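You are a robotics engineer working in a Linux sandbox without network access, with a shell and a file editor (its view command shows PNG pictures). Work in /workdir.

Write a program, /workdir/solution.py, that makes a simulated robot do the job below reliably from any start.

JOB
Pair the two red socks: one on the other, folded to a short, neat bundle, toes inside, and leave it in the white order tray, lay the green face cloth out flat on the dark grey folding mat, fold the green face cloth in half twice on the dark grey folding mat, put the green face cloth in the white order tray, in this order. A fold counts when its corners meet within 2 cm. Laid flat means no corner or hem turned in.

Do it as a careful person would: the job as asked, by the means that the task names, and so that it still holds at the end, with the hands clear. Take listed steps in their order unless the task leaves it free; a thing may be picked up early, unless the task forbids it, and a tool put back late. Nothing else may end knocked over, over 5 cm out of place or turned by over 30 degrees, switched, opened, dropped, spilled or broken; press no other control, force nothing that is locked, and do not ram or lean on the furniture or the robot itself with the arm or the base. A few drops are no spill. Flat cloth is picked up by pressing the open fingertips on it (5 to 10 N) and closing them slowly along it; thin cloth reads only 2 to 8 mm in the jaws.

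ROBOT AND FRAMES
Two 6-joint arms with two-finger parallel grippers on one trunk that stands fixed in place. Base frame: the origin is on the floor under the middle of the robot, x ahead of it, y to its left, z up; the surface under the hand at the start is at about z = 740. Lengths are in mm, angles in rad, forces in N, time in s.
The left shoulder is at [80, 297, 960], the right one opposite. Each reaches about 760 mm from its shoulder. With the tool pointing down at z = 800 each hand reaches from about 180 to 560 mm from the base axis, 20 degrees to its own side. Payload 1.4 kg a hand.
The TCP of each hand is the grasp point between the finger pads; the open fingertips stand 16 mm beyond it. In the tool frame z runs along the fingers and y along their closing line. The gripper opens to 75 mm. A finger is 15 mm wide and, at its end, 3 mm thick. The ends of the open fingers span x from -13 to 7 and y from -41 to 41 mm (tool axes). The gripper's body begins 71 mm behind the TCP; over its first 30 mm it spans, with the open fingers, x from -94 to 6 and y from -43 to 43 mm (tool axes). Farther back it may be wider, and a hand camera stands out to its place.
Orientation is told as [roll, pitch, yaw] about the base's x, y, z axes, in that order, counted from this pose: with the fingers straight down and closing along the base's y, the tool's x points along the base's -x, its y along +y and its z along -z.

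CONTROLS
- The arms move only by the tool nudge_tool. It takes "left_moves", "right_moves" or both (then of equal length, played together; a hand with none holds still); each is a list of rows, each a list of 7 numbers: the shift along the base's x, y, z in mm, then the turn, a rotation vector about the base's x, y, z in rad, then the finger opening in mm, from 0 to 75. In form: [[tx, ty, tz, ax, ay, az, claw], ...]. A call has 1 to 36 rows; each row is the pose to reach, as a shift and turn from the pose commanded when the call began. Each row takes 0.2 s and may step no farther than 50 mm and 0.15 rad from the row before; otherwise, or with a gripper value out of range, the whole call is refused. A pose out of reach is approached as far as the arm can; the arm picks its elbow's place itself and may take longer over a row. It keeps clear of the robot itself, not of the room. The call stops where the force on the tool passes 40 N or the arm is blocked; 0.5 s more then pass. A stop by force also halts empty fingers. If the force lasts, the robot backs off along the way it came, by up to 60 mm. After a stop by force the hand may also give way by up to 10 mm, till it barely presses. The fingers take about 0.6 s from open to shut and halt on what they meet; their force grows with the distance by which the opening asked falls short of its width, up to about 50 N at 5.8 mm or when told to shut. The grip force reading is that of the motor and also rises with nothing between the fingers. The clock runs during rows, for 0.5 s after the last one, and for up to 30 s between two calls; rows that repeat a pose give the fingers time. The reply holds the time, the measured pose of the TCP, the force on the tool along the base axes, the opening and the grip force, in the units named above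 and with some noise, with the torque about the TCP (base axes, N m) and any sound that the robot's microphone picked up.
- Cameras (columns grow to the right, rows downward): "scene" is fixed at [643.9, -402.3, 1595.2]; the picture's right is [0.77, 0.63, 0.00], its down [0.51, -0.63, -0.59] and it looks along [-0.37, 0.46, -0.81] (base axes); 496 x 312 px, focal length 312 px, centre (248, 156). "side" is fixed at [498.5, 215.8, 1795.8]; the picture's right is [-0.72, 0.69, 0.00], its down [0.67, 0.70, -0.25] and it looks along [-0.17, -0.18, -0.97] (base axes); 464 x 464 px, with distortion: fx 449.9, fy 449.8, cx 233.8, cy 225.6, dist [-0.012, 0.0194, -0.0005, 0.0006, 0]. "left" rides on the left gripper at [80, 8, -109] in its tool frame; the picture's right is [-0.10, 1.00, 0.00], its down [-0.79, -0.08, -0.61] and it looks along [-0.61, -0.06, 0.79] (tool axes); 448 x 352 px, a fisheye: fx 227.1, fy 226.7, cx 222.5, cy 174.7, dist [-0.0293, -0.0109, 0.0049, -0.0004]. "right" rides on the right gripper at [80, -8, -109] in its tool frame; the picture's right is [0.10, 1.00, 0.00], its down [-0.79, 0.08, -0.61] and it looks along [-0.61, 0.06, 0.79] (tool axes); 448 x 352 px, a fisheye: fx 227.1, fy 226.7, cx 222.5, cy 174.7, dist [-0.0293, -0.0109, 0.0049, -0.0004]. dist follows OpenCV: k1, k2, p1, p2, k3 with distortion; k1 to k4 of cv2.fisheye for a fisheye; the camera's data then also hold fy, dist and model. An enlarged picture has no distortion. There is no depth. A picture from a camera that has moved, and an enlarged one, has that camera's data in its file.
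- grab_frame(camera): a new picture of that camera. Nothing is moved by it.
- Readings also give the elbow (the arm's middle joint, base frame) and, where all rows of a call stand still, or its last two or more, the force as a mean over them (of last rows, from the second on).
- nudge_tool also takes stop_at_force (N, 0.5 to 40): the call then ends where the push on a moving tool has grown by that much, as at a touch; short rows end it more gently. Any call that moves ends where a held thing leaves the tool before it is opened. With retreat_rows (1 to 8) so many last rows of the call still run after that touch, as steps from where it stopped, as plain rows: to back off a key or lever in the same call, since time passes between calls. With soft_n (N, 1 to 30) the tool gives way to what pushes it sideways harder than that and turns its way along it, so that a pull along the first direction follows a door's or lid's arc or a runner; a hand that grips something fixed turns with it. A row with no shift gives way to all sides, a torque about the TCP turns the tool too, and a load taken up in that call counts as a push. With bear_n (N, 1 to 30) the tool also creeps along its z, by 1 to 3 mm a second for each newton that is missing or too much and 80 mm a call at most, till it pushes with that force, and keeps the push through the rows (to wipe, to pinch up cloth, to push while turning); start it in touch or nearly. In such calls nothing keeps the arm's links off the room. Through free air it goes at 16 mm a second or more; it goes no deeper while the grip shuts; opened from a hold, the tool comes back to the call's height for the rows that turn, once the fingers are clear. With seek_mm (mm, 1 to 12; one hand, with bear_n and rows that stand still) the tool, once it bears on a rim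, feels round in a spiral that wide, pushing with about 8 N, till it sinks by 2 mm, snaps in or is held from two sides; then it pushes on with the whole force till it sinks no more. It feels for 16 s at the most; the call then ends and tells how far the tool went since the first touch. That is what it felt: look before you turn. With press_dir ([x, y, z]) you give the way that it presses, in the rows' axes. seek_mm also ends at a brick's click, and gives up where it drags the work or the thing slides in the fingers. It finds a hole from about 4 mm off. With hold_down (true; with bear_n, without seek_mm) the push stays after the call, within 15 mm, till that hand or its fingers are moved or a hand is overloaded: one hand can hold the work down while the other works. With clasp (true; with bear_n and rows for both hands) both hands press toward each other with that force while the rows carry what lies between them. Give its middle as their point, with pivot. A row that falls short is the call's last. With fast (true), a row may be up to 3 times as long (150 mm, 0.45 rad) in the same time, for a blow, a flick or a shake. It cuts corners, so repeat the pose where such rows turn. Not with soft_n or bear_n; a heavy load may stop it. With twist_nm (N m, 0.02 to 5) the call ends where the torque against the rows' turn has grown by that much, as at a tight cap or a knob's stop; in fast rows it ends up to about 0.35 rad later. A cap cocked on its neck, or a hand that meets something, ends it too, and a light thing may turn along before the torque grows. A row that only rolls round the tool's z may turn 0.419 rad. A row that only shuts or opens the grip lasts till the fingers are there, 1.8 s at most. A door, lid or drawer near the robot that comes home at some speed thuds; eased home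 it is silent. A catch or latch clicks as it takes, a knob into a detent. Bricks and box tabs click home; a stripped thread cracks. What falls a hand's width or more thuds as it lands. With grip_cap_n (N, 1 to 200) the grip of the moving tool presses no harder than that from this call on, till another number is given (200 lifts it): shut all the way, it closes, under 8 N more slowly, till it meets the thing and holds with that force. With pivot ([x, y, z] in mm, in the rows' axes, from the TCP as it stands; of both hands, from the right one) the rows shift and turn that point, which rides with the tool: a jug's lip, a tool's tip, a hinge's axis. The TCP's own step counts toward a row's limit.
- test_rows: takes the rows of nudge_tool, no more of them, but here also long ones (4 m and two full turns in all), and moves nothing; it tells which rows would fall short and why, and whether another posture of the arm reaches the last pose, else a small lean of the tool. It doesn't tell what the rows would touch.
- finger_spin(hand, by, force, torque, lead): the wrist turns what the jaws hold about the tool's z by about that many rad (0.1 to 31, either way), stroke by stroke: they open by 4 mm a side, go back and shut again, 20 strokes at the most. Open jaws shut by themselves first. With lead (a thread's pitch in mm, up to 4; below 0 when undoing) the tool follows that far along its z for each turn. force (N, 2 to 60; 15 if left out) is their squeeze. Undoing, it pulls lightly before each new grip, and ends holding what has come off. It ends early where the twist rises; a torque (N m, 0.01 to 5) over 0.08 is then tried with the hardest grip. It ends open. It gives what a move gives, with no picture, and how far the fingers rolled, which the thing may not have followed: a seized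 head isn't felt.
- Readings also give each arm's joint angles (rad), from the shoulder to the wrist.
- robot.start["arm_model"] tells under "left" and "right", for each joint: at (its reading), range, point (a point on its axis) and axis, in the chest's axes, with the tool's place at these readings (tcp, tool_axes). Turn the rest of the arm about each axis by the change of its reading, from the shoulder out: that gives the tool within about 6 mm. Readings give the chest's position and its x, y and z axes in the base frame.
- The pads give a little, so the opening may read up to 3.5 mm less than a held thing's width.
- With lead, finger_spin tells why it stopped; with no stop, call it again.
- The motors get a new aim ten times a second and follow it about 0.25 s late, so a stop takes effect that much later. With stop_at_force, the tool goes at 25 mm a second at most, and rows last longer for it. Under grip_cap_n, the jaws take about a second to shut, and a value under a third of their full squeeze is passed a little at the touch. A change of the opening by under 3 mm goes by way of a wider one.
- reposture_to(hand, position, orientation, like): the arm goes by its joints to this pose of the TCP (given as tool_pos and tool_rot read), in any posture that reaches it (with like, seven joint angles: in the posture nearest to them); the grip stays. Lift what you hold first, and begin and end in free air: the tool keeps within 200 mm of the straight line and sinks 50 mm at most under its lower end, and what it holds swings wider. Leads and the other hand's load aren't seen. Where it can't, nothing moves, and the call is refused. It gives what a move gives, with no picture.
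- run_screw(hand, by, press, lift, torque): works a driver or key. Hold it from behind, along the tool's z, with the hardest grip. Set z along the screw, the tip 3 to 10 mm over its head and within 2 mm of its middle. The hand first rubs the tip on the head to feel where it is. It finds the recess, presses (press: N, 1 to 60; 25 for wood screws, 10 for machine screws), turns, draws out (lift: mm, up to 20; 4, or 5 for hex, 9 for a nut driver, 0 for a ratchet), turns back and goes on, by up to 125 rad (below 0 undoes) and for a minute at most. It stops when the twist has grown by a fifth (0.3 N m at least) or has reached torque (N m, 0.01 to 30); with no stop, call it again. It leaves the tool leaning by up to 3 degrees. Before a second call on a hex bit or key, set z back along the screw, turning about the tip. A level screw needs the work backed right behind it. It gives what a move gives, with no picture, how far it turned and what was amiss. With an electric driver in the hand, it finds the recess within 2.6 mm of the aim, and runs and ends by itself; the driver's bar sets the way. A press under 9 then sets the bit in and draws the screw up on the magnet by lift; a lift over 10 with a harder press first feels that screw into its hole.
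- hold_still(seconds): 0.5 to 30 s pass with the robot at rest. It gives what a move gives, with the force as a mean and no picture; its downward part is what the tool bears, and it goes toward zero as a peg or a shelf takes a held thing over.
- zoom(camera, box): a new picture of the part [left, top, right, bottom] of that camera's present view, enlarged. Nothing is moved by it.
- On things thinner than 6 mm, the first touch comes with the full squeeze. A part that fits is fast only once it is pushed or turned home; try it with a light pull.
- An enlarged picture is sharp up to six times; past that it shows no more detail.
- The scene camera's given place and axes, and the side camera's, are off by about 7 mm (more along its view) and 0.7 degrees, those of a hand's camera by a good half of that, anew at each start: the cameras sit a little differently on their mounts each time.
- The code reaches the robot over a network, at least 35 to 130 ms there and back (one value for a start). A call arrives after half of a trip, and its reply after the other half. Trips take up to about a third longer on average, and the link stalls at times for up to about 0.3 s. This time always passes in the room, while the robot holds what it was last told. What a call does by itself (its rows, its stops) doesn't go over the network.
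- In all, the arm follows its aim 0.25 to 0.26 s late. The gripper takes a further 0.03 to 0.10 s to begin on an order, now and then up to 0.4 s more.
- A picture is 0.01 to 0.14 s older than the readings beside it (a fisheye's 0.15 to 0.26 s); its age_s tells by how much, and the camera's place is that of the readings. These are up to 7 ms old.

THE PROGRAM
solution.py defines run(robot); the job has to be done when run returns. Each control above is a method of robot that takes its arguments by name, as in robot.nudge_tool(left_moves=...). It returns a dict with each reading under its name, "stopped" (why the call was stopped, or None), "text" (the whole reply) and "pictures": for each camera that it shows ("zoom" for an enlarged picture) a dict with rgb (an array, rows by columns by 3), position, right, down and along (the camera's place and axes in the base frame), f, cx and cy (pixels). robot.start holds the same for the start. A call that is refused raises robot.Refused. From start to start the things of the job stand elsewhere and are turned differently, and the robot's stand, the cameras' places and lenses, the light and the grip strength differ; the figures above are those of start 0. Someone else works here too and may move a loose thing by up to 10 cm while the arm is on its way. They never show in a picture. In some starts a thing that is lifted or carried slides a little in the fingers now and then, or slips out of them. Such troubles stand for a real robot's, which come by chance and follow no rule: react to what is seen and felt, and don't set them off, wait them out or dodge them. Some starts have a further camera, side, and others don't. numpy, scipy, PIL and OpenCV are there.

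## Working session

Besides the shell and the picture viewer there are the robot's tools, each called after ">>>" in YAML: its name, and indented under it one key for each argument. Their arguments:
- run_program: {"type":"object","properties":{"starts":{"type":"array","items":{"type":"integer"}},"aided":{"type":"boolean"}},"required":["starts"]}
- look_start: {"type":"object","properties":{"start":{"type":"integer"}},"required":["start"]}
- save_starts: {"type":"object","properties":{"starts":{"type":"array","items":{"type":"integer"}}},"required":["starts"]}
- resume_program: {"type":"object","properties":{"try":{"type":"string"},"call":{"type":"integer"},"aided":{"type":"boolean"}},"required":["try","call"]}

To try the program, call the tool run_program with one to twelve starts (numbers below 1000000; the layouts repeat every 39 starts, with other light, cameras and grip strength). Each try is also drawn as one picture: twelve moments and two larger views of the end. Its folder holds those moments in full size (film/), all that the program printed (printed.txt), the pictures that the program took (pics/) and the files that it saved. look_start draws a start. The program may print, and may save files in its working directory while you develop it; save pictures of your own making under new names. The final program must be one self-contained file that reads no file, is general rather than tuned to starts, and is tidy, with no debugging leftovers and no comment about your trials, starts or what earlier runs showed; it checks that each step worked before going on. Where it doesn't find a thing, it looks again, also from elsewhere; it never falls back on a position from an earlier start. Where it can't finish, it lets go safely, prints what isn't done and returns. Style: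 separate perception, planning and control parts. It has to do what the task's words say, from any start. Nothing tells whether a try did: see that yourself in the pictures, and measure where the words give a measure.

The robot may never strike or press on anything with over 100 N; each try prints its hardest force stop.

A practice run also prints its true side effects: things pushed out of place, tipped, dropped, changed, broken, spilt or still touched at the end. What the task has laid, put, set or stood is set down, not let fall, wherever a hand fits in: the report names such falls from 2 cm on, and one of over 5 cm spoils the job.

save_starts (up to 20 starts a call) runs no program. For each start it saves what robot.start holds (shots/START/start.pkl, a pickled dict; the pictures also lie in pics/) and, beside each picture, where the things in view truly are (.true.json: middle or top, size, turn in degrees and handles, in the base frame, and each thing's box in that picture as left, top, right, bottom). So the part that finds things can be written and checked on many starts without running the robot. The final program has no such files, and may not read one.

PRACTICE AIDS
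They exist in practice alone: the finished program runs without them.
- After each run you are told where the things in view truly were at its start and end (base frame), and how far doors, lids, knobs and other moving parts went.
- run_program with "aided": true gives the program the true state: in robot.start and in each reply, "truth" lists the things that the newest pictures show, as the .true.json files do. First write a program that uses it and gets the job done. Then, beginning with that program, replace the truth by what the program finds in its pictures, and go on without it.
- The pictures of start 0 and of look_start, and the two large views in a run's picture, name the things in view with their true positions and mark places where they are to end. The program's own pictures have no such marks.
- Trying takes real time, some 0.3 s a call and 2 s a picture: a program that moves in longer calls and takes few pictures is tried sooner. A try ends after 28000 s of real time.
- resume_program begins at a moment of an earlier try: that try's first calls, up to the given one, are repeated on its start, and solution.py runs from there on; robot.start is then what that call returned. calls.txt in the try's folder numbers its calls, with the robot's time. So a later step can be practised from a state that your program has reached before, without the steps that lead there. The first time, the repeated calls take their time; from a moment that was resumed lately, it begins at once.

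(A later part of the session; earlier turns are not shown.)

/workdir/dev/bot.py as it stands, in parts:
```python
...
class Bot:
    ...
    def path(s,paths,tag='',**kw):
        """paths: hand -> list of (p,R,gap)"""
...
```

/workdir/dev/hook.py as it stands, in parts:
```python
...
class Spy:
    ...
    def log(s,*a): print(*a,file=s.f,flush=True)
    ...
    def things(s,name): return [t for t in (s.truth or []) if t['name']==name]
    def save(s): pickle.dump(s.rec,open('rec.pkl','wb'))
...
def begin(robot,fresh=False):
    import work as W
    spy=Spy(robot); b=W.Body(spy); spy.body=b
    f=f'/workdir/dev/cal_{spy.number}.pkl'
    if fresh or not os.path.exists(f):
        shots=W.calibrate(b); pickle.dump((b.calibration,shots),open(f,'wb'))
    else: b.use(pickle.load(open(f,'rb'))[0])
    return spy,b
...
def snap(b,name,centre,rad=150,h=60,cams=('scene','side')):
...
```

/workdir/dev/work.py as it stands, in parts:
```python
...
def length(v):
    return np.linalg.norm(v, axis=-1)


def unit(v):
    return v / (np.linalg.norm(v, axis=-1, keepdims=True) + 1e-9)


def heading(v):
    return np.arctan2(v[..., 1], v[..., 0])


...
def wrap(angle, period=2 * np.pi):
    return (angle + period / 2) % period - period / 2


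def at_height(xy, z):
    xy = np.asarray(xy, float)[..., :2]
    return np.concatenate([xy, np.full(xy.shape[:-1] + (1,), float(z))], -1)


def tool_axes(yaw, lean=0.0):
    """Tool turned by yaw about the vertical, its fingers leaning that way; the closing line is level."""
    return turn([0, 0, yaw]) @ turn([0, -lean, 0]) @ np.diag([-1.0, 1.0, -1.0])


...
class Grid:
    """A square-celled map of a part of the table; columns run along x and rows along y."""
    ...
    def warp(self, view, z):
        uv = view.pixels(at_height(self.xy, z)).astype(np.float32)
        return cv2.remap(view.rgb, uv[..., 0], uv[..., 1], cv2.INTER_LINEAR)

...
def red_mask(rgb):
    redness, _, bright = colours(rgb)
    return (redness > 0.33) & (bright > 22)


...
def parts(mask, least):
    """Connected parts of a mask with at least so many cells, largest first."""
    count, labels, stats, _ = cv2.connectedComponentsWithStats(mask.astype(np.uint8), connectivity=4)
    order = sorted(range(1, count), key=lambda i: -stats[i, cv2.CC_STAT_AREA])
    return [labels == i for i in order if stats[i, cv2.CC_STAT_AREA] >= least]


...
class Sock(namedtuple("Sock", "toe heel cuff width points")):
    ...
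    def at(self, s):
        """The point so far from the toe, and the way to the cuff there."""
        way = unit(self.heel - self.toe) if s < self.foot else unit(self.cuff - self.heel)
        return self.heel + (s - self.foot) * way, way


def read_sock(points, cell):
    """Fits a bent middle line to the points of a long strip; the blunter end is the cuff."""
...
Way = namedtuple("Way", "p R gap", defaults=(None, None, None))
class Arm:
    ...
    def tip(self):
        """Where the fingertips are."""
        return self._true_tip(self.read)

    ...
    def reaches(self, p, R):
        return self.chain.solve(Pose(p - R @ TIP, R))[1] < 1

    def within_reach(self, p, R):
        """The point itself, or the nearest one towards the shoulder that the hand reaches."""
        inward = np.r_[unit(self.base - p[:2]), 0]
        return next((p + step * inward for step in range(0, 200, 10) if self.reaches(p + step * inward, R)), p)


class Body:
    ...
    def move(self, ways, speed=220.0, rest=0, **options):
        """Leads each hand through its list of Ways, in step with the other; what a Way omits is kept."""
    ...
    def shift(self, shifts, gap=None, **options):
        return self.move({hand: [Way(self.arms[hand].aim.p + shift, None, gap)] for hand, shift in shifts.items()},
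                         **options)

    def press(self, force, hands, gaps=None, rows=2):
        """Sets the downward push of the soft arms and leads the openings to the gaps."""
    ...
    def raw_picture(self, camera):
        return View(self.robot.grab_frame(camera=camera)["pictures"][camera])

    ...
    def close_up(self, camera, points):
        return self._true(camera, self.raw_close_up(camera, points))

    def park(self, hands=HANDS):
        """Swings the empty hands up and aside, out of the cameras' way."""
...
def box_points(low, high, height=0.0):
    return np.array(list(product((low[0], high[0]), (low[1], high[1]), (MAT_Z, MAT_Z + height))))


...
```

```bash
cd /workdir && cat src/p5_control.py src/p6_job.py dev/hook.py dev/build.sh dev/show.py solution.py
```

```text
# ======================================================================================
# Control
# ======================================================================================

STIFFNESS = np.array([70.0, 70.0, 70.0, 30.0, 30.0, 10.0]) * 1000      # of the joints, N mm / rad

Way = namedtuple("Way", "p R gap", defaults=(None, None, None))


class Arm:
    """One arm: its readings, its commanded pose, and both as true poses of the fingertips."""

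    def __init__(self, hand, start):
        self.hand = hand
        self.chain = Kinematics(start["arm_model"][hand], np.array(start["chest position"]))
        self.base = self.chain.points[0, :2]
        self.calibration = None
        self.update(start)
        self.command, self.gap, self.sunk = self.read, 75.0, np.zeros(6)

    def update(self, reply):
        rotation = Rotation.from_euler("xyz", reply[self.hand + "_tool_rot"]).as_matrix()
        self.read = Pose(np.array(reply[self.hand + "_tool_pos"]), rotation @ tool_axes(0))
        self.angles = np.array(reply[self.hand + "_joint angles"])[self.chain.joints]
        self.jacobian = self.chain.forward(self.angles)[1]
        self.opening = reply[self.hand + "_finger_gap"]
        self.force = np.array(reply.get(self.hand + "_mean force", reply[self.hand + "_contact_force"]))
        self.torque = np.array(reply[self.hand + "_ft_torque"])

    def _true_tip(self, tool):
        if self.calibration:
            tool = self.calibration.true_tool(self.hand, tool, self.jacobian)
        return Pose(tool.p + tool.R @ TIP, tool.R)

    @property
    def tip(self):
        """Where the fingertips are."""
        return self._true_tip(self.read)

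    @property
    def aim(self):
        """Where the fingertips are told to be."""
        return self._true_tip(self.command)

    def command_for(self, tip):
        tool = Pose(tip.p - tip.R @ TIP, tip.R)
        if not self.calibration:
            return tool
        shift, twist = self.calibration.tool_error(self.hand, self.chain.forward(self.chain.solve(tool)[0])[1])
        return Pose(tool.p - shift, twist.T @ tool.R)

    def give(self, force):
        """The shift and turn by which the command must lead the tool to push straight down so hard."""
        push = -force * UP
        return self.jacobian @ (self.jacobian.T @ np.r_[push, np.cross(self.read.R @ TIP, push)] / STIFFNESS)

    def reaches(self, p, R):
        return self.chain.solve(Pose(p - R @ TIP, R))[1] < 1

    def within_reach(self, p, R):
        """The point itself, or the nearest one towards the shoulder that the hand reaches."""
        inward = np.r_[unit(self.base - p[:2]), 0]
        return next((p + step * inward for step in range(0, 200, 10) if self.reaches(p + step * inward, R)), p)


class Body:
    """Moves the hands and takes pictures, all in the calibrated frame."""

    def __init__(self, robot):
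        self.robot = robot
        self.arms = {hand: Arm(hand, robot.start) for hand in HANDS}
        self.plain = {name: View(picture) for name, picture in robot.start["pictures"].items()}
        self.fixed = [name for name in self.plain if name not in HANDS]
        self.calibration = None

    def use(self, calibration):
        self.calibration = calibration
        for arm in self.arms.values():
            arm.calibration = calibration

    def _play(self, rows, **options):
        """Plays rows of (commanded pose, opening) for each hand; returns why it stopped, or None."""
        for first in range(0, len(next(iter(rows.values()))), 36):
            moves = {}
            for hand in rows:
                start = self.arms[hand].command
                moves[hand + "_moves"] = [np.r_[pose.p - start.p, turn_vector(pose.R @ start.R.T), gap].tolist()
                                          for pose, gap in rows[hand][first:first + 36]]
            reply = self.robot.nudge_tool(**moves, **options)
            problem = reply["stopped"] or next((key for key in reply if "out of reach" in key), None)
            for hand, arm in self.arms.items():
                arm.update(reply)
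                if hand in rows:
                    arm.command, arm.gap = rows[hand][first:first + 36][-1]
                    if problem:
                        arm.command = arm.read
            if problem:
                return problem
        return None

    def move(self, ways, speed=220.0, rest=0, **options):
        """Leads each hand through its list of Ways, in step with the other; what a Way omits is kept."""
        rows = {hand: [] for hand in ways}
        now = {hand: (self.arms[hand].command, self.arms[hand].gap) for hand in ways}
        aims = {hand: self.arms[hand].aim for hand in ways}
        legs = list(zip(*ways.values()))
        for leg, leg_speed in zip(legs, np.broadcast_to(speed, len(legs))):
            goal = {}
            for hand, way in zip(ways, leg):
                aims[hand] = Pose(aims[hand].p if way.p is None else np.asarray(way.p, float),
                                  aims[hand].R if way.R is None else way.R)
                still = way.p is None and way.R is None
                goal[hand] = (now[hand][0] if still else self.arms[hand].command_for(aims[hand]),
                              now[hand][1] if way.gap is None else way.gap)
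            twists = {hand: turn_vector(goal[hand][0].R @ now[hand][0].R.T) for hand in ways}
            count = int(np.ceil(max(max(length(goal[hand][0].p - now[hand][0].p) / (0.2 * leg_speed),
                                        length(twists[hand]) / 0.14,
                                        abs(goal[hand][1] - now[hand][1]) / leg_speed * 5, 0.1) for hand in ways)))
            for hand, share in product(ways, np.arange(1, count + 1) / count):
                (a, gap_a), (b, gap_b) = now[hand], goal[hand]
                rows[hand].append((Pose(a.p + share * (b.p - a.p), turn(share * twists[hand]) @ a.R),
                                   float(np.clip(gap_a + share * (gap_b - gap_a), 0, 75))))
            now = goal
        return self._play({hand: r + r[-1:] * rest for hand, r in rows.items()}, **options)

    def shift(self, shifts, gap=None, **options):
        return self.move({hand: [Way(self.arms[hand].aim.p + shift, None, gap)] for hand, shift in shifts.items()},
                         **options)

    def press(self, force, hands, gaps=None, rows=2):
        """Sets the downward push of the soft arms and leads the openings to the gaps."""
        plan = {}
        for hand in hands:
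            arm = self.arms[hand]
            give = arm.give(force) - arm.sunk
            arm.sunk = arm.sunk + give
            gap = gaps[hand] if gaps else arm.gap
            plan[hand] = (give, gap)
            rows = max(rows, int(np.ceil(length(give[:3]) / 20)))
        self._play({hand: [(Pose(self.arms[hand].command.p + give[:3] * k / rows + UP * ((rows - k) % 2) * 1.5,
                                 turn(give[3:] * k / rows) @ self.arms[hand].command.R),
                            self.arms[hand].gap + (gap - self.arms[hand].gap) * k / rows) for k in range(1, rows + 1)]
                    for hand, (give, gap) in plan.items()})

    def wait(self, seconds):
        reply = self.robot.hold_still(seconds=seconds)
        for arm in self.arms.values():
            arm.update(reply)

    def _true(self, camera, view):
        if not self.calibration:
            return view
        arm = self.arms.get(camera)
        return self.calibration.true_view(camera, view, *((arm.read, arm.jacobian) if arm else ()))

    def raw_picture(self, camera):
        return View(self.robot.grab_frame(camera=camera)["pictures"][camera])

    def picture(self, camera):
        return self._true(camera, self.raw_picture(camera))

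    def raw_close_up(self, camera, points):
        """An enlarged picture of a fixed camera that holds the points."""
        pixels = self._true(camera, self.plain[camera]).pixels(points)
        size = np.array(self.plain[camera].rgb.shape[1::-1])
        low, high = np.clip(pixels.min(0), 0, size - 20), np.clip(pixels.max(0), 20, size)
        box = np.r_[low, np.maximum(high, low + 20)].round().astype(int).tolist()
        return View(self.robot.zoom(camera=camera, box=box)["pictures"]["zoom"])

    def close_up(self, camera, points):
        return self._true(camera, self.raw_close_up(camera, points))

    def park(self, hands=HANDS):
        """Swings the empty hands up and aside, out of the cameras' way."""
        ways = {}
        for hand in hands:
            p = self.arms[hand].aim.p
            ways[hand] = [Way(at_height(p, max(p[2], 860))),
                          Way([230, 520 * SIDE[hand], 940], tool_axes(0.5 * SIDE[hand]), 75)]
        self.move(ways)

    def settle(self, targets, tolerance=(2.0, 2.0, 5.0), tries=2):
        """Corrects the commands until the fingertips are at the target points."""
        for _ in range(tries):
            errors = {hand: target - self.arms[hand].tip.p for hand, target in targets.items()}
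            if all((np.abs(error) < tolerance).all() for error in errors.values()):
                break
            self.shift(errors, rest=1)


# ======================================================================================
# The job
# ======================================================================================

def box_points(low, high, height=0.0):
    return np.array(list(product((low[0], high[0]), (low[1], high[1]), (MAT_Z, MAT_Z + height))))


def calibrate(body):
    """Finds the mat and measures the cameras' and the hands' errors against it."""
    body.park()
    mat = None
    for camera in body.fixed:
        mat = mat or find_mat(body.raw_picture(camera))
    if mat is None:
        raise Unfinished("the folding mat was not found")
    shots = []
    for camera in body.fixed:
        view = body.raw_close_up(camera, box_points(mat.corners.min(0) - 30, mat.corners.max(0) + 30))
        shots.append(Shot(camera, view, mat_edges(view, mat), None, None, [], 0))
    for ahead, aside, z, yaw, lean in ((-70, 150, 930, -0.3, 0.2), (-70, 160, 825, -0.8, 0.0),
                                       (-40, 130, 825, 0.5, 0.1), (90, 140, 830, -0.3, 0.5)):
        ways = {}
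        for hand, arm in body.arms.items():
            R = tool_axes(yaw * SIDE[hand], lean)
            ways[hand] = [Way(arm.within_reach(at_height(mat.centre + [ahead, aside * SIDE[hand]], z), R), R)]
        body.move(ways, rest=4)
        for hand, arm in body.arms.items():
            view = body.raw_picture(hand)
            shots.append(Shot(hand, view, mat_edges(view, mat), arm.read, arm.jacobian,
                              find_fingertips(view, arm.read, arm.opening), arm.opening))
    calibration = Calibration(body.plain, mat)
    calibration.fit(shots)
    body.use(calibration)
    return shots
"""development harness: logs every call, keeps the truth"""
import sys,os,pickle,time,json
import numpy as np, cv2
np.set_printoptions(precision=1,suppress=True,linewidth=200)
class Spy:
    def __init__(s,robot):
        s.r=robot; s.start=robot.start; s.Refused=robot.Refused; s.n=0; s.truth=robot.start.get('truth'); s.f=open('log.txt','w'); s.rec=[]; s.t0=time.time(); s.clock=0; s.body=None; s.quiet=False
        s.number=int(os.getcwd().split('start')[-1].split('_')[0])
    def log(s,*a): print(*a,file=s.f,flush=True)
    def __getattr__(s,name):
        def call(**kw):
            r=getattr(s.r,name)(**kw); s.n+=1
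            if r.get('truth'): s.truth=r['truth']
            s.clock=r.get('clock',s.clock)
            if name in('nudge_tool','hold_still'):
                s.rec.append((s.n,name,kw,{k:v for k,v in r.items() if k not in('pictures','truth','text')}))
                t=f"#{s.n} [{s.clock:.0f}|{time.time()-s.t0:.0f}] {name[:5]} {({k:v for k,v in kw.items() if 'moves' not in k and k!='press_dir'}) or ''}"
                for h in('left','right'):
                    if h+'_moves' in kw:
                        p=r[h+'_tool_pos']
                        if s.body:
                            s.body.arms[h].update(r); p=s.body.arms[h].tip.p
                        t+=f" {h[0].upper()}{len(kw[h+'_moves'])} {np.array(p)} Fz={r[h+'_contact_force'][2]} g={r[h+'_finger_gap']}/{r[h+'_gripper_force']:.0f}"
                if r['stopped']: t+=' STOP '+r['stopped'][:90]
                for k in r:
                    if 'reach' in k or 'sound' in k or 'clear' in k: t+=f' !{k[:24]}: {str(r[k])[-90:]}'
                s.log(t)
            return r
        return call
    def things(s,name): return [t for t in (s.truth or []) if t['name']==name]
    def save(s): pickle.dump(s.rec,open('rec.pkl','wb'))
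def saveimg(name,rgb): cv2.imwrite(name+'.png',np.ascontiguousarray(rgb[...,::-1]))
def begin(robot,fresh=False):
    import work as W
    spy=Spy(robot); b=W.Body(spy); spy.body=b
    f=f'/workdir/dev/cal_{spy.number}.pkl'
    if fresh or not os.path.exists(f):
        shots=W.calibrate(b); pickle.dump((b.calibration,shots),open(f,'wb'))
    else: b.use(pickle.load(open(f,'rb'))[0])
    return spy,b
def resume(robot):
    import work as W
    spy=Spy(robot); st=pickle.load(open(f'/workdir/shots/{spy.number}/start.pkl','rb'))
    spy.start=st; b=W.Body(spy); spy.body=b; b.use(pickle.load(open(f'/workdir/dev/cal_{spy.number}.pkl','rb'))[0])
    b.wait(0.5)
    for a in b.arms.values(): a.command=a.read; a.gap=a.opening if a.opening>20 else 0
    return spy,b
def snap(b,name,centre,rad=150,h=60,cams=('scene','side')):
    import work as W
    c=np.array(centre[:2],float); ims=[]
    for cam in cams:
        if cam in W.HANDS: ims.append(b.raw_picture(cam).rgb)
        elif cam in b.plain: ims.append(b.close_up(cam,W.box_points(c-rad,c+rad,h)).rgb)
    b.robot.k=getattr(b.robot,'__dict__').get('k',0)+1
    for cam,im in zip(cams,ims): saveimg(f's{b.robot.k:02d}_{name}_{cam}',im)
#!/bin/bash
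cd /workdir; cat src/p*.py > dev/work.py
import sys,glob,os; sys.path.insert(0,'/workdir/dev')
from mont import *
pat=sys.argv[1]; cols=int(sys.argv[2]) if len(sys.argv)>2 else 4; sc=float(sys.argv[3]) if len(sys.argv)>3 else 0.8
fs=[f for p in pat.split(',') for f in sorted(glob.glob('/workdir/runs/'+p))]
cv2.imwrite('/workdir/dev/m1.png',mont([cv2.imread(f) for f in fs],cols,sc,[f.split('/')[3].split('start')[1]+' '+os.path.basename(f)[:-4] for f in fs]))
import sys; sys.path.insert(0,'/workdir/dev')
from work import *
from hook import *
def socks(b):
    m=b.calibration.mat; g=Grid(m.centre-240,m.centre+240,2.)
    v=b.close_up('scene',box_points(m.centre-210,m.centre+210))
    return sorted([read_sock(g.xy[p],2.) for p in parts(red_mask(g.warp(v,749)),1500)],key=lambda s:s.heel[0])
def pinch(b,G,z=744,force=6,close=0):
    b.move({h:[Way(at_height(p,840),R,g),Way(at_height(p,z+22))] for h,(p,R,g) in G.items()},rest=1)
    b.shift({h:at_height(p,z)-b.arms[h].tip.p for h,(p,R,g) in G.items()},speed=100)
    b.press(force,G)
    b.press(force,G,{h:close for h in G},rows=7)
    b.press(0,G)
def grip(b,h,p,yaw):
    for lean in (.2,.3,.4,.5,.55):
        if b.arms[h].reaches(at_height(p,735),tool_axes(yaw,lean)) and b.arms[h].reaches(at_height(p,840),tool_axes(yaw,lean)): break
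    return tool_axes(yaw,lean)
def arc(a,z0,c,z1,yaw0,yaw1,l0,l1,k=0.8,n=8):
    r=length(c-a)/2
    return [Way(at_height(a+(c-a)*(1-np.cos(t))/2,z0+(z1-z0)*t/np.pi+k*r*np.sin(t)),tool_axes(yaw0+(yaw1-yaw0)*t/np.pi,l0+(l1-l0)*t/np.pi)) for t in np.linspace(0,np.pi,n+1)[1:]]
def run(robot):
    print('wall',time.time()%10000)
    spy,b=begin(robot); b.park(); var={0:0,2:1,10:2,12:0,6:1,7:2}[spy.number]
    A,B=socks(b)
    c=A.heel-[20,0]
    S={'right':45,'left':B.size-32}
    G={h:(B.at(S[h])[0],grip(b,h,B.at(S[h])[0],heading(B.at(S[h])[0]-b.arms[h].base)),36) for h in HANDS}
    pinch(b,G,746)
    T={h:A.at(S[h])[0] for h in G}
    b.move({h:[Way(at_height(G[h][0],800)),Way(at_height(T[h]+[30,0],815)),Way(at_height(T[h],772))] for h in G},speed=150,rest=1)
    b.shift({h:at_height(T[h],750)-b.arms[h].tip.p for h in G},speed=100)
    b.press(3,G); b.press(3,G,{h:38 for h in G},rows=5); b.press(0,G)
    b.park(); snap(b,'stack',c,cams=['side'])
    spy.log(spy.things('red sock'))
    # toe fold
    f1,f2=A.at(100)[0],A.at(205)[0]; chord=unit(f2-f1); w=A.at(0)[1]
    s=25; a=A.at(s)[0]; land=f1+chord*(100-s-15)
    y0=heading(w); y1=2*heading(unit(w+chord))-y0
    h='right'
    if var==0: pinch(b,{h:(a,tool_axes(y0,.5),75)},743); ways=arc(a,742,land,775,y0,y1,.5,-.4)
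    if var==1: pinch(b,{h:(a,tool_axes(y0,.5),44)},750); ways=arc(a,742,land,775,y0,y1,.5,-.4)
    if var==2:
        a=A.at(15)[0]; land=f1+chord*(100-25-15)
        pinch(b,{h:(a,tool_axes(y0-np.pi/2,.1),50)},748); ways=arc(a,742,land,775,y0-np.pi/2,y1-np.pi/2,.1,.1)
    b.move({h:ways[:4]},speed=150); snap(b,'mid1',c,cams=['scene'])
    b.move({h:ways[4:]},speed=150,rest=1)
    b.shift({h:np.r_[chord*5,3]},gap=60); b.shift({h:np.r_[chord*20,60]})
    b.park([h]); snap(b,'fold1',c,cams=['side'])
    spy.log(spy.things('red sock'))
    h='left'; w=-A.at(300)[1]; y0=heading(w); y1=2*heading(unit(w-chord))-y0
    s=20; a=A.at(A.size-s)[0]; land=f2-chord*(A.size-205-s-22)
    if var==0: pinch(b,{h:(a,tool_axes(y0,.5),75)},743); ways=arc(a,742,land,790,y0,y1,.5,-.4)
    if var==1: pinch(b,{h:(a,tool_axes(y0,.5),44)},750); ways=arc(a,742,land,790,y0,y1,.5,-.4)
    if var==2:
        a=A.at(A.size-12)[0]
        pinch(b,{h:(a,tool_axes(y0+np.pi/2,.1),50)},748); ways=arc(a,742,land,790,y0+np.pi/2,y1+np.pi/2,.1,.1)
    b.move({h:ways},speed=150,rest=1)
    b.shift({h:np.r_[-chord*5,3]},gap=60); b.shift({h:np.r_[-chord*20,60]})
    b.park([h]); snap(b,'fold2',c,rad=90)
    spy.log(spy.things('red sock'))
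    spy.save(); print('wall',time.time()%10000)
```

View /workdir/start0/pics/000_side.png

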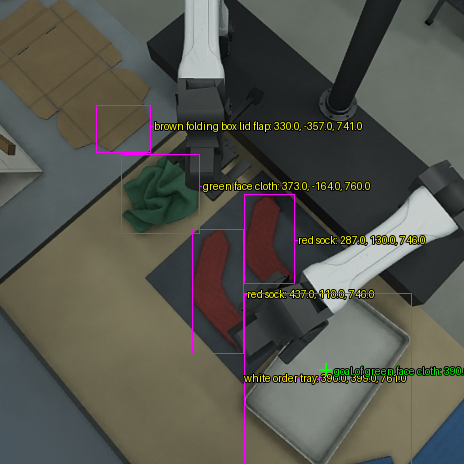

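View /workdir/start0/pics/000_scene.png

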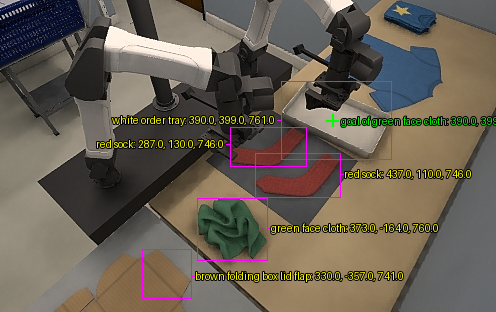

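```bash
cd /workdir && cat dev/viz.py dev/mont.py dev/col.py | head -80; ls shots/0 shots/0/pics; python3 - <<'E'
import json,glob
for s in range(0,39):
    f=glob.glob(f'/workdir/shots/{s}/pics/*side.true.json') or glob.glob(f'/workdir/shots/{s}/*side*.true.json')
    t=json.load(open(f[0]))
    if s==0: print(json.dumps(t)[:2500])
E
```

```text
import sys,glob,json; sys.path.insert(0,'/workdir/dev')
from work import *
from hook import *
from mont import mont
def loadview(path):
    d=json.load(open(path+'.json')); d['rgb']=cv2.imread(path+'.png')[...,::-1].copy(); return View(d)
def gridimg(g,rgb,step=50):
    im=np.ascontiguousarray(rgb[...,::-1]).copy()
    lo=g.low; hi=g.xy[-1,-1]
    for x in range(int(np.ceil(lo[0]/step))*step,int(hi[0]),step):
        for y in range(int(np.ceil(lo[1]/step))*step,int(hi[1]),step):
            cv2.circle(im,tuple(g.cells([x,y]).round().astype(int)),1,(255,255,255),-1)
        cv2.putText(im,str(x),(int(g.cells([x,0])[0])-12,12),0,.4,(0,255,255),1)
    for y in range(int(np.ceil(lo[1]/step))*step,int(hi[1]),step): cv2.putText(im,str(y),(2,int(g.cells([0,y])[1])+4),0,.4,(0,255,255),1)
    return im
import cv2,numpy as np,sys
def mont(ims,cols,scale=1.0,labels=None):
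    h=max(i.shape[0] for i in ims); w=max(i.shape[1] for i in ims)
    rows=(len(ims)+cols-1)//cols
    M=np.zeros((rows*h,cols*w,3),np.uint8)
    for k,i in enumerate(ims):
        r,c=divmod(k,cols)
        M[r*h:r*h+i.shape[0],c*w:c*w+i.shape[1]]=i
        if labels: cv2.putText(M,str(labels[k]),(c*w+4,r*h+16),0,0.55,(0,255,255),2)
    if scale!=1: M=cv2.resize(M,None,fx=scale,fy=scale,interpolation=cv2.INTER_AREA if scale<1 else cv2.INTER_CUBIC)
    return M
import sys,os; sys.path.insert(0,'/workdir/dev')
from bot import *
def truth(s):
    th={}
    for cam in ['scene','side','left','right']:
        for t in json.load(open(f'/workdir/shots/{s}/pics/000_{cam}.true.json'))['things']:
            th[(t['name'],tuple(t.get('centre',t.get('top'))))]=t
    return list(th.values())
if __name__=='__main__':
  np.set_printoptions(precision=2)
  D={}
  for s in range(39):
    T=truth(s); cams=startcams(s)
    g=lambda n:[t for t in T if t['name']==n]
    m=np.array(g('dark grey folding mat')[0]['top']); tr=[t for t in g('white order tray') if 'top' in t][0]['top']
    pts={'mat':m+[150,-120,0],'table':m+[260,-120,0],'sock':np.array(g('red sock')[1]['centre'])+[22,0,6],'cloth':np.array(g('green face cloth')[0]['centre']),'tray':np.array(tr)+[70,0,0]}
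    for c in ('scene','side'):
        for k,p in pts.items():
            u,v=np.round(cams[c].project(p)).astype(int)
            pat=cams[c].rgb[max(v-2,0):v+3,max(u-2,0):u+3].reshape(-1,3)
            if len(pat): D.setdefault((c,k),[]).append(np.median(pat,0))
  for k,v in D.items():
    v=np.array(v)+1; L=np.log(v)
    f=np.c_[v.mean(1),L[:,0]-L[:,1],(L[:,0]+L[:,1])/2-L[:,2]]
    print(k,len(v),'I',np.percentile(f[:,0],[0,10,50,90,100]).round(),'r-g',np.percentile(f[:,1],[0,10,50,90,100]),'y-b',np.percentile(f[:,2],[0,10,50,90,100]))
shots/0:
pics
start.pkl

shots/0/pics:
000_left.json
000_left.png
000_left.true.json
000_right.json
000_right.png
000_right.true.json
000_scene.json
000_scene.png
000_scene.true.json
000_side.json
000_side.png
000_side.true.json
{"time_s": 0.0, "things": [{"name": "white order tray", "top": [390.0, 399.0, 745.0], "size": [198.0, 328.0], "yaw": 97.0}, {"name": "red sock", "centre": [287.0, 130.0, 746.0], "corners": [[186.0, 26.0, 747.0], [231.0, 14.0, 747.0], [352.0, 267.0, 748.0], [295.0, 267.0, 749.0]], "top_z": 754.0, "box": [244, 194, 294, 283]}, {"name": "red sock", "centre": [437.0, 110.0, 746.0], "corners": [[336.0, 6.0, 747.0], [381.0, -6.0, 747.0], [502.0, 247.0, 748.0], [445.0, 247.0, 749.0]], "top_z": 754.0, "box": [192, 229, 243, 353]}, {"name": "green face cloth", "centre": [373.0, -164.0, 760.0], "corners": [[269.0, -166.0, 755.0], [435.0, -234.0, 758.0], [481.0, -123.0, 743.0], [341.0, -74.0, 745.0]], "top_z": 795.0, "box": [121, 154, 199, 233]}, {"name": "dark grey folding mat", "top": [350.0, 130.0, 742.0], "size": [330.0, 390.0], "yaw": 90.0}, {"name": "white order tray", "centre": [390.0, 399.0, 761.0], "size": [210.0, 340.0, 40.0], "yaw": -83.0, "tilt": 1, "foot_top_z": [740.0, 782.0], "box": [244, 293, 411, 467]}, {"name":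 "brown folding box lid flap", "centre": [330.0, -357.0, 741.0], "handles": [[330.0, -342.0, 741.0]], "moves": "turns", "axis": [1.0, 0.0, 0.0], "pivot": [330.0, -379.0, 741.0], "now": 0.0, "shut_open": [90.0, 0.0], "box": [96, 105, 150, 152]}]}
```

```bash
cd /workdir && python3 - <<'E'
import sys; sys.path.insert(0,'dev')
import json,numpy as np
for s in range(39):
    T=[]
    for cam in ['scene','side']: T+=json.load(open(f'shots/{s}/pics/000_{cam}.true.json'))['things']
    g=lambda n:[t for t in T if t['name']==n]
    m=g('dark grey folding mat')[0]['top']; c=g('green face cloth')[0]; tr=[t for t in g('white order tray') if 'top' in t][0]
    print(s,np.int_(m[:2]),'tray',np.int_(np.array(tr['top'][:2])-m[:2]),int(tr['yaw']),'cloth',np.int_(np.array(c['centre'][:2])-m[:2]),(np.int_(np.array(c['corners'])-[*c['centre'][:2],740])).tolist())
E
cat > solution.py <<'E'
import sys; sys.path.insert(0,'/workdir/dev')
from work import *
from hook import *
from exp import *
def run(robot):
    spy,b=begin(robot); b.park(); var=spy.number%3
    m=b.calibration.mat
    c=cloth(spy); snap(b,'heap',c['centre'],rad=130); spy.log(cloth(spy))
    clear_socks(b)
    b.raw_picture('side'); c=cloth(spy); C=np.array(c['corners']); ctr=np.array(c['centre'][:2])
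    k=np.argmax(length(C[:,:2]-ctr)-3*(C[:,2]-740)); out=unit(C[k,:2]-ctr); h='right'
    p=C[k,:2]-out*[15,22,22][var]
    yaw=heading(out)+(np.pi/2 if var<2 else 0); rad=heading(p-b.arms[h].base); yaw=rad+wrap(yaw-rad,np.pi)
    pinch(b,{h:(p,grip(b,h,p,yaw),[40,40,36][var])},743)
    b.move({h:[Way(at_height(p,830))]}); snap(b,'lift0',p,rad=150,h=100,cams=['scene','right'])
    q=m.centre+[-20,-60]; R=tool_axes(heading(q-b.arms[h].base),.7)
    b.move({h:[Way(b.arms[h].within_reach(at_height(q,1130),R),R)]},rest=4); snap(b,'lift1',q-[0,60],rad=150,h=400,cams=['scene']); spy.log(cloth(spy))
    q=m.centre+[-130,130]; R=grip(b,h,q,heading(q-b.arms[h].base))
    b.move({h:[Way(at_height(q,790),R),Way(at_height(q,750))]},rest=2)
    b.move({h:[Way(gap=40),Way(at_height(q,800))]}); b.park([h])
    snap(b,'laid',m.centre-[0,60],rad=250); spy.log(cloth(spy))
    spy.save()
E
cat > dev/exp.py <<'E'
from work import *
from hook import *
def cloth(spy): return spy.things('green face cloth')[0]
def socks(b):
    m=b.calibration.mat; g=Grid(m.centre-240,m.centre+240,2.)
    v=b.close_up('scene',box_points(m.centre-210,m.centre+210))
    return sorted([read_sock(g.xy[p],2.) for p in parts(red_mask(g.warp(v,749)),1500)],key=lambda s:s.heel[0])
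def pinch(b,G,z=744,force=6,close=0,high=840):
    b.move({h:[Way(at_height(p,high),R,g),Way(at_height(p,z+22))] for h,(p,R,g) in G.items()},rest=1)
    b.shift({h:at_height(p,z)-b.arms[h].tip.p for h,(p,R,g) in G.items()},speed=100)
    b.press(force,G)
    b.press(force,G,{h:close for h in G},rows=7)
    b.press(0,G)
def grip(b,h,p,yaw,leans=(0,.1,.2,.3,.4,.5,.55,.6)):
    for lean in leans:
        if b.arms[h].reaches(at_height(p,730),tool_axes(yaw,lean)) and b.arms[h].reaches(at_height(p,840),tool_axes(yaw,lean)): break
    return tool_axes(yaw,lean)
def clear_socks(b):
    h='left'
    for k,S in enumerate(socks(b)):
        p=S.at(S.size-110)[0]; R=grip(b,h,p,heading(p-b.arms[h].base))
        b.move({h:[Way(at_height(p,830),R,70),Way(at_height(p,735)),Way(gap=0)]},speed=240,rest=2)
        q=b.calibration.mat.centre*[0,1]+[350+80*k,400]
        b.move({h:[Way(at_height(p,940)),Way(at_height(q,940),tool_axes(0,.1)),Way(at_height(q,830)),Way(gap=70)]},speed=240,rest=2)
    b.park([h])
E
dev/build.sh
```

```text
0 [350 130] tray [ 40 269] 97 cloth [  23 -294] [[-104, -2, 15], [62, -70, 18], [108, 41, 3], [-32, 90, 5]]
1 [500 -70] tray [  0 285] 90 cloth [  49 -294] [[-102, 6, 11], [18, -89, 16], [158, 48, 3], [48, 98, 3]]
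2 [450 -20] tray [  0 285] 90 cloth [ -36 -283] [[-103, -4, 13], [62, -73, 19], [107, 42, 3], [-31, 89, 6]]
3 [350  80] tray [ 81 286] -89 cloth [  28 -283] [[-103, -2, 12], [63, -71, 19], [108, 35, 12], [-33, 88, 4]]
4 [400  80] tray [254 243] 85 cloth [ -55 -286] [[-109, -3, 9], [24, -80, 20], [148, 31, 3], [85, 82, 10]]
5 [500  30] tray [ 64 287] -87 cloth [ -29 -287] [[-103, 5, 19], [55, -80, 19], [140, 56, 3], [-39, 79, 5]]
6 [450  80] tray [  0 285] 90 cloth [  24 -282] [[-103, 14, 11], [17, -85, 30], [150, 69, 3], [85, 90, 6]]
7 [350  80] tray [  0 285] 90 cloth [ -19 -281] [[-91, -25, 11], [48, -85, 16], [133, 89, 3], [-81, 59, 3]]
8 [500 -20] tray [  0 285] 90 cloth [   5 -275] [[-57, -67, 6], [135, -13, 3], [111, 38, 5], [-79, 76, 3]]
9 [500  80] tray [  0 285] 90 cloth [ -44 -286] [[-104, -4, 22], [58, -91, 22], [144, 72, 3], [-56, 91, 5]]
10 [450 -20] tray [  0 285] 90 cloth [  19 -284] [[-103, -4, 22], [57, -94, 21], [141, 80, 3], [-55, 90, 6]]
11 [450 130] tray [109 311] -89 cloth [   8 -279] [[-103, 9, 22], [11, -82, 25], [152, 42, 3], [-19, 94, 3]]
12 [500 130] tray [  0 285] 90 cloth [  -6 -268] [[-99, -8, 12], [57, -90, 16], [124, 101, 3], [-37, 84, 5]]
13 [450  80] tray [  0 285] 90 cloth [ -25 -296] [[-101, -2, 11], [58, -83, 17], [112, 52, 3], [-38, 86, 6]]
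14 [400 130] tray [  0 285] 90 cloth [  -5 -290] [[-96, -12, 20], [59, -82, 17], [112, 53, 7], [-35, 86, 5]]
15 [400  80] tray [ 91 293] -82 cloth [  53 -286] [[-103, -10, 15], [67, -67, 18], [100, 55, 3], [-41, 82, 6]]
16 [450 -20] tray [  0 285] 90 cloth [  26 -293] [[-90, -25, 30], [58, -87, 18], [120, 105, 3], [-41, 78, 5]]
17 [500  30] tray [  0 285] 90 cloth [  72 -281] [[-103, -9, 14], [65, -70, 18], [101, 53, 3], [-43, 83, 5]]
18 [500  30] tray [  0 285] 90 cloth [  -6 -272] [[-104, -11, 19], [34, -79, 14], [158, 70, 3], [-18, 98, 4]]
19 [500  30] tray [  0 285] 90 cloth [  14 -288] [[-101, -20, 11], [88, -42, 3], [171, 31, 3], [-79, 105, 3]]
20 [350 -70] tray [ 52 287] 88 cloth [ -31 -275] [[-87, -8, 13], [57, -88, 24], [139, 81, 3], [-96, 64, 3]]
21 [350 -70] tray [148 297] -89 cloth [ -41 -283] [[-105, -1, 15], [61, -72, 19], [107, 42, 3], [-32, 90, 5]]
22 [500 130] tray [ 26 272] 92 cloth [ -20 -286] [[-75, -29, 29], [58, -86, 18], [110, 53, 3], [-46, 80, 5]]
23 [450  30] tray [  0 285] 90 cloth [ -40 -274] [[-88, -27, 28], [56, -90, 16], [124, 102, 3], [-38, 84, 5]]
24 [400 -20] tray [ 14 261] 86 cloth [  40 -278] [[-108, 49, 3], [-70, -56, 31], [77, -36, 6], [152, 81, 3]]
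25 [450 130] tray [  0 285] 90 cloth [  12 -282] [[-108, 54, 3], [-50, -69, 4], [66, -82, 24], [134, 85, 3]]
26 [450  80] tray [  0 285] 90 cloth [ -14 -272] [[-102, -12, 17], [-40, -73, 3], [157, 65, 3], [82, 99, 8]]
27 [450  80] tray [  0 285] 90 cloth [ -24 -294] [[-113, -7, 10], [22, -91, 10], [159, 34, 3], [-19, 112, 9]]
28 [500  30] tray [  0 285] 90 cloth [   6 -268] [[-105, -9, 17], [-44, -72, 3], [158, 68, 3], [66, 98, 3]]
29 [500 -70] tray [  0 285] 90 cloth [ -11 -280] [[-96, -1, 20], [56, -82, 17], [136, 77, 3], [-42, 82, 5]]
30 [400 -20] tray [  0 285] 90 cloth [ -12 -272] [[-104, -8, 13], [62, -77, 19], [137, 67, 3], [-37, 83, 5]]
31 [450 130] tray [  0 285] 90 cloth [ -29 -291] [[-102, -6, 13], [57, -87, 17], [126, 103, 3], [-42, 78, 5]]
32 [350  80] tray [ 55 268] 92 cloth [ -42 -290] [[-103, -2, 5], [46, -87, 16], [140, 82, 3], [-26, 83, 3]]
33 [400  80] tray [  0 285] 90 cloth [  40 -283] [[-104, -9, 18], [-43, -72, 3], [157, 72, 3], [78, 99, 5]]
34 [400  80] tray [  0 285] 90 cloth [ -27 -284] [[-105, -9, 20], [1, -74, 24], [159, 66, 3], [41, 101, 3]]
35 [450 -20] tray [  0 285] 90 cloth [  30 -299] [[-98, -2, 18], [50, -80, 11], [111, 33, 3], [-33, 86, 5]]
36 [500 -70] tray [  0 285] 90 cloth [  24 -289] [[-68, -39, 32], [58, -83, 20], [110, 46, 13], [-42, 82, 5]]
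37 [500 -20] tray [  0 285] 90 cloth [ -42 -285] [[-103, -13, 19], [37, -79, 17], [152, 80, 3], [-10, 96, 3]]
38 [350 130] tray [  0 285] 90 cloth [  -9 -286] [[-105, -9, 17], [-44, -73, 3], [158, 69, 3], [52, 99, 3]]
```

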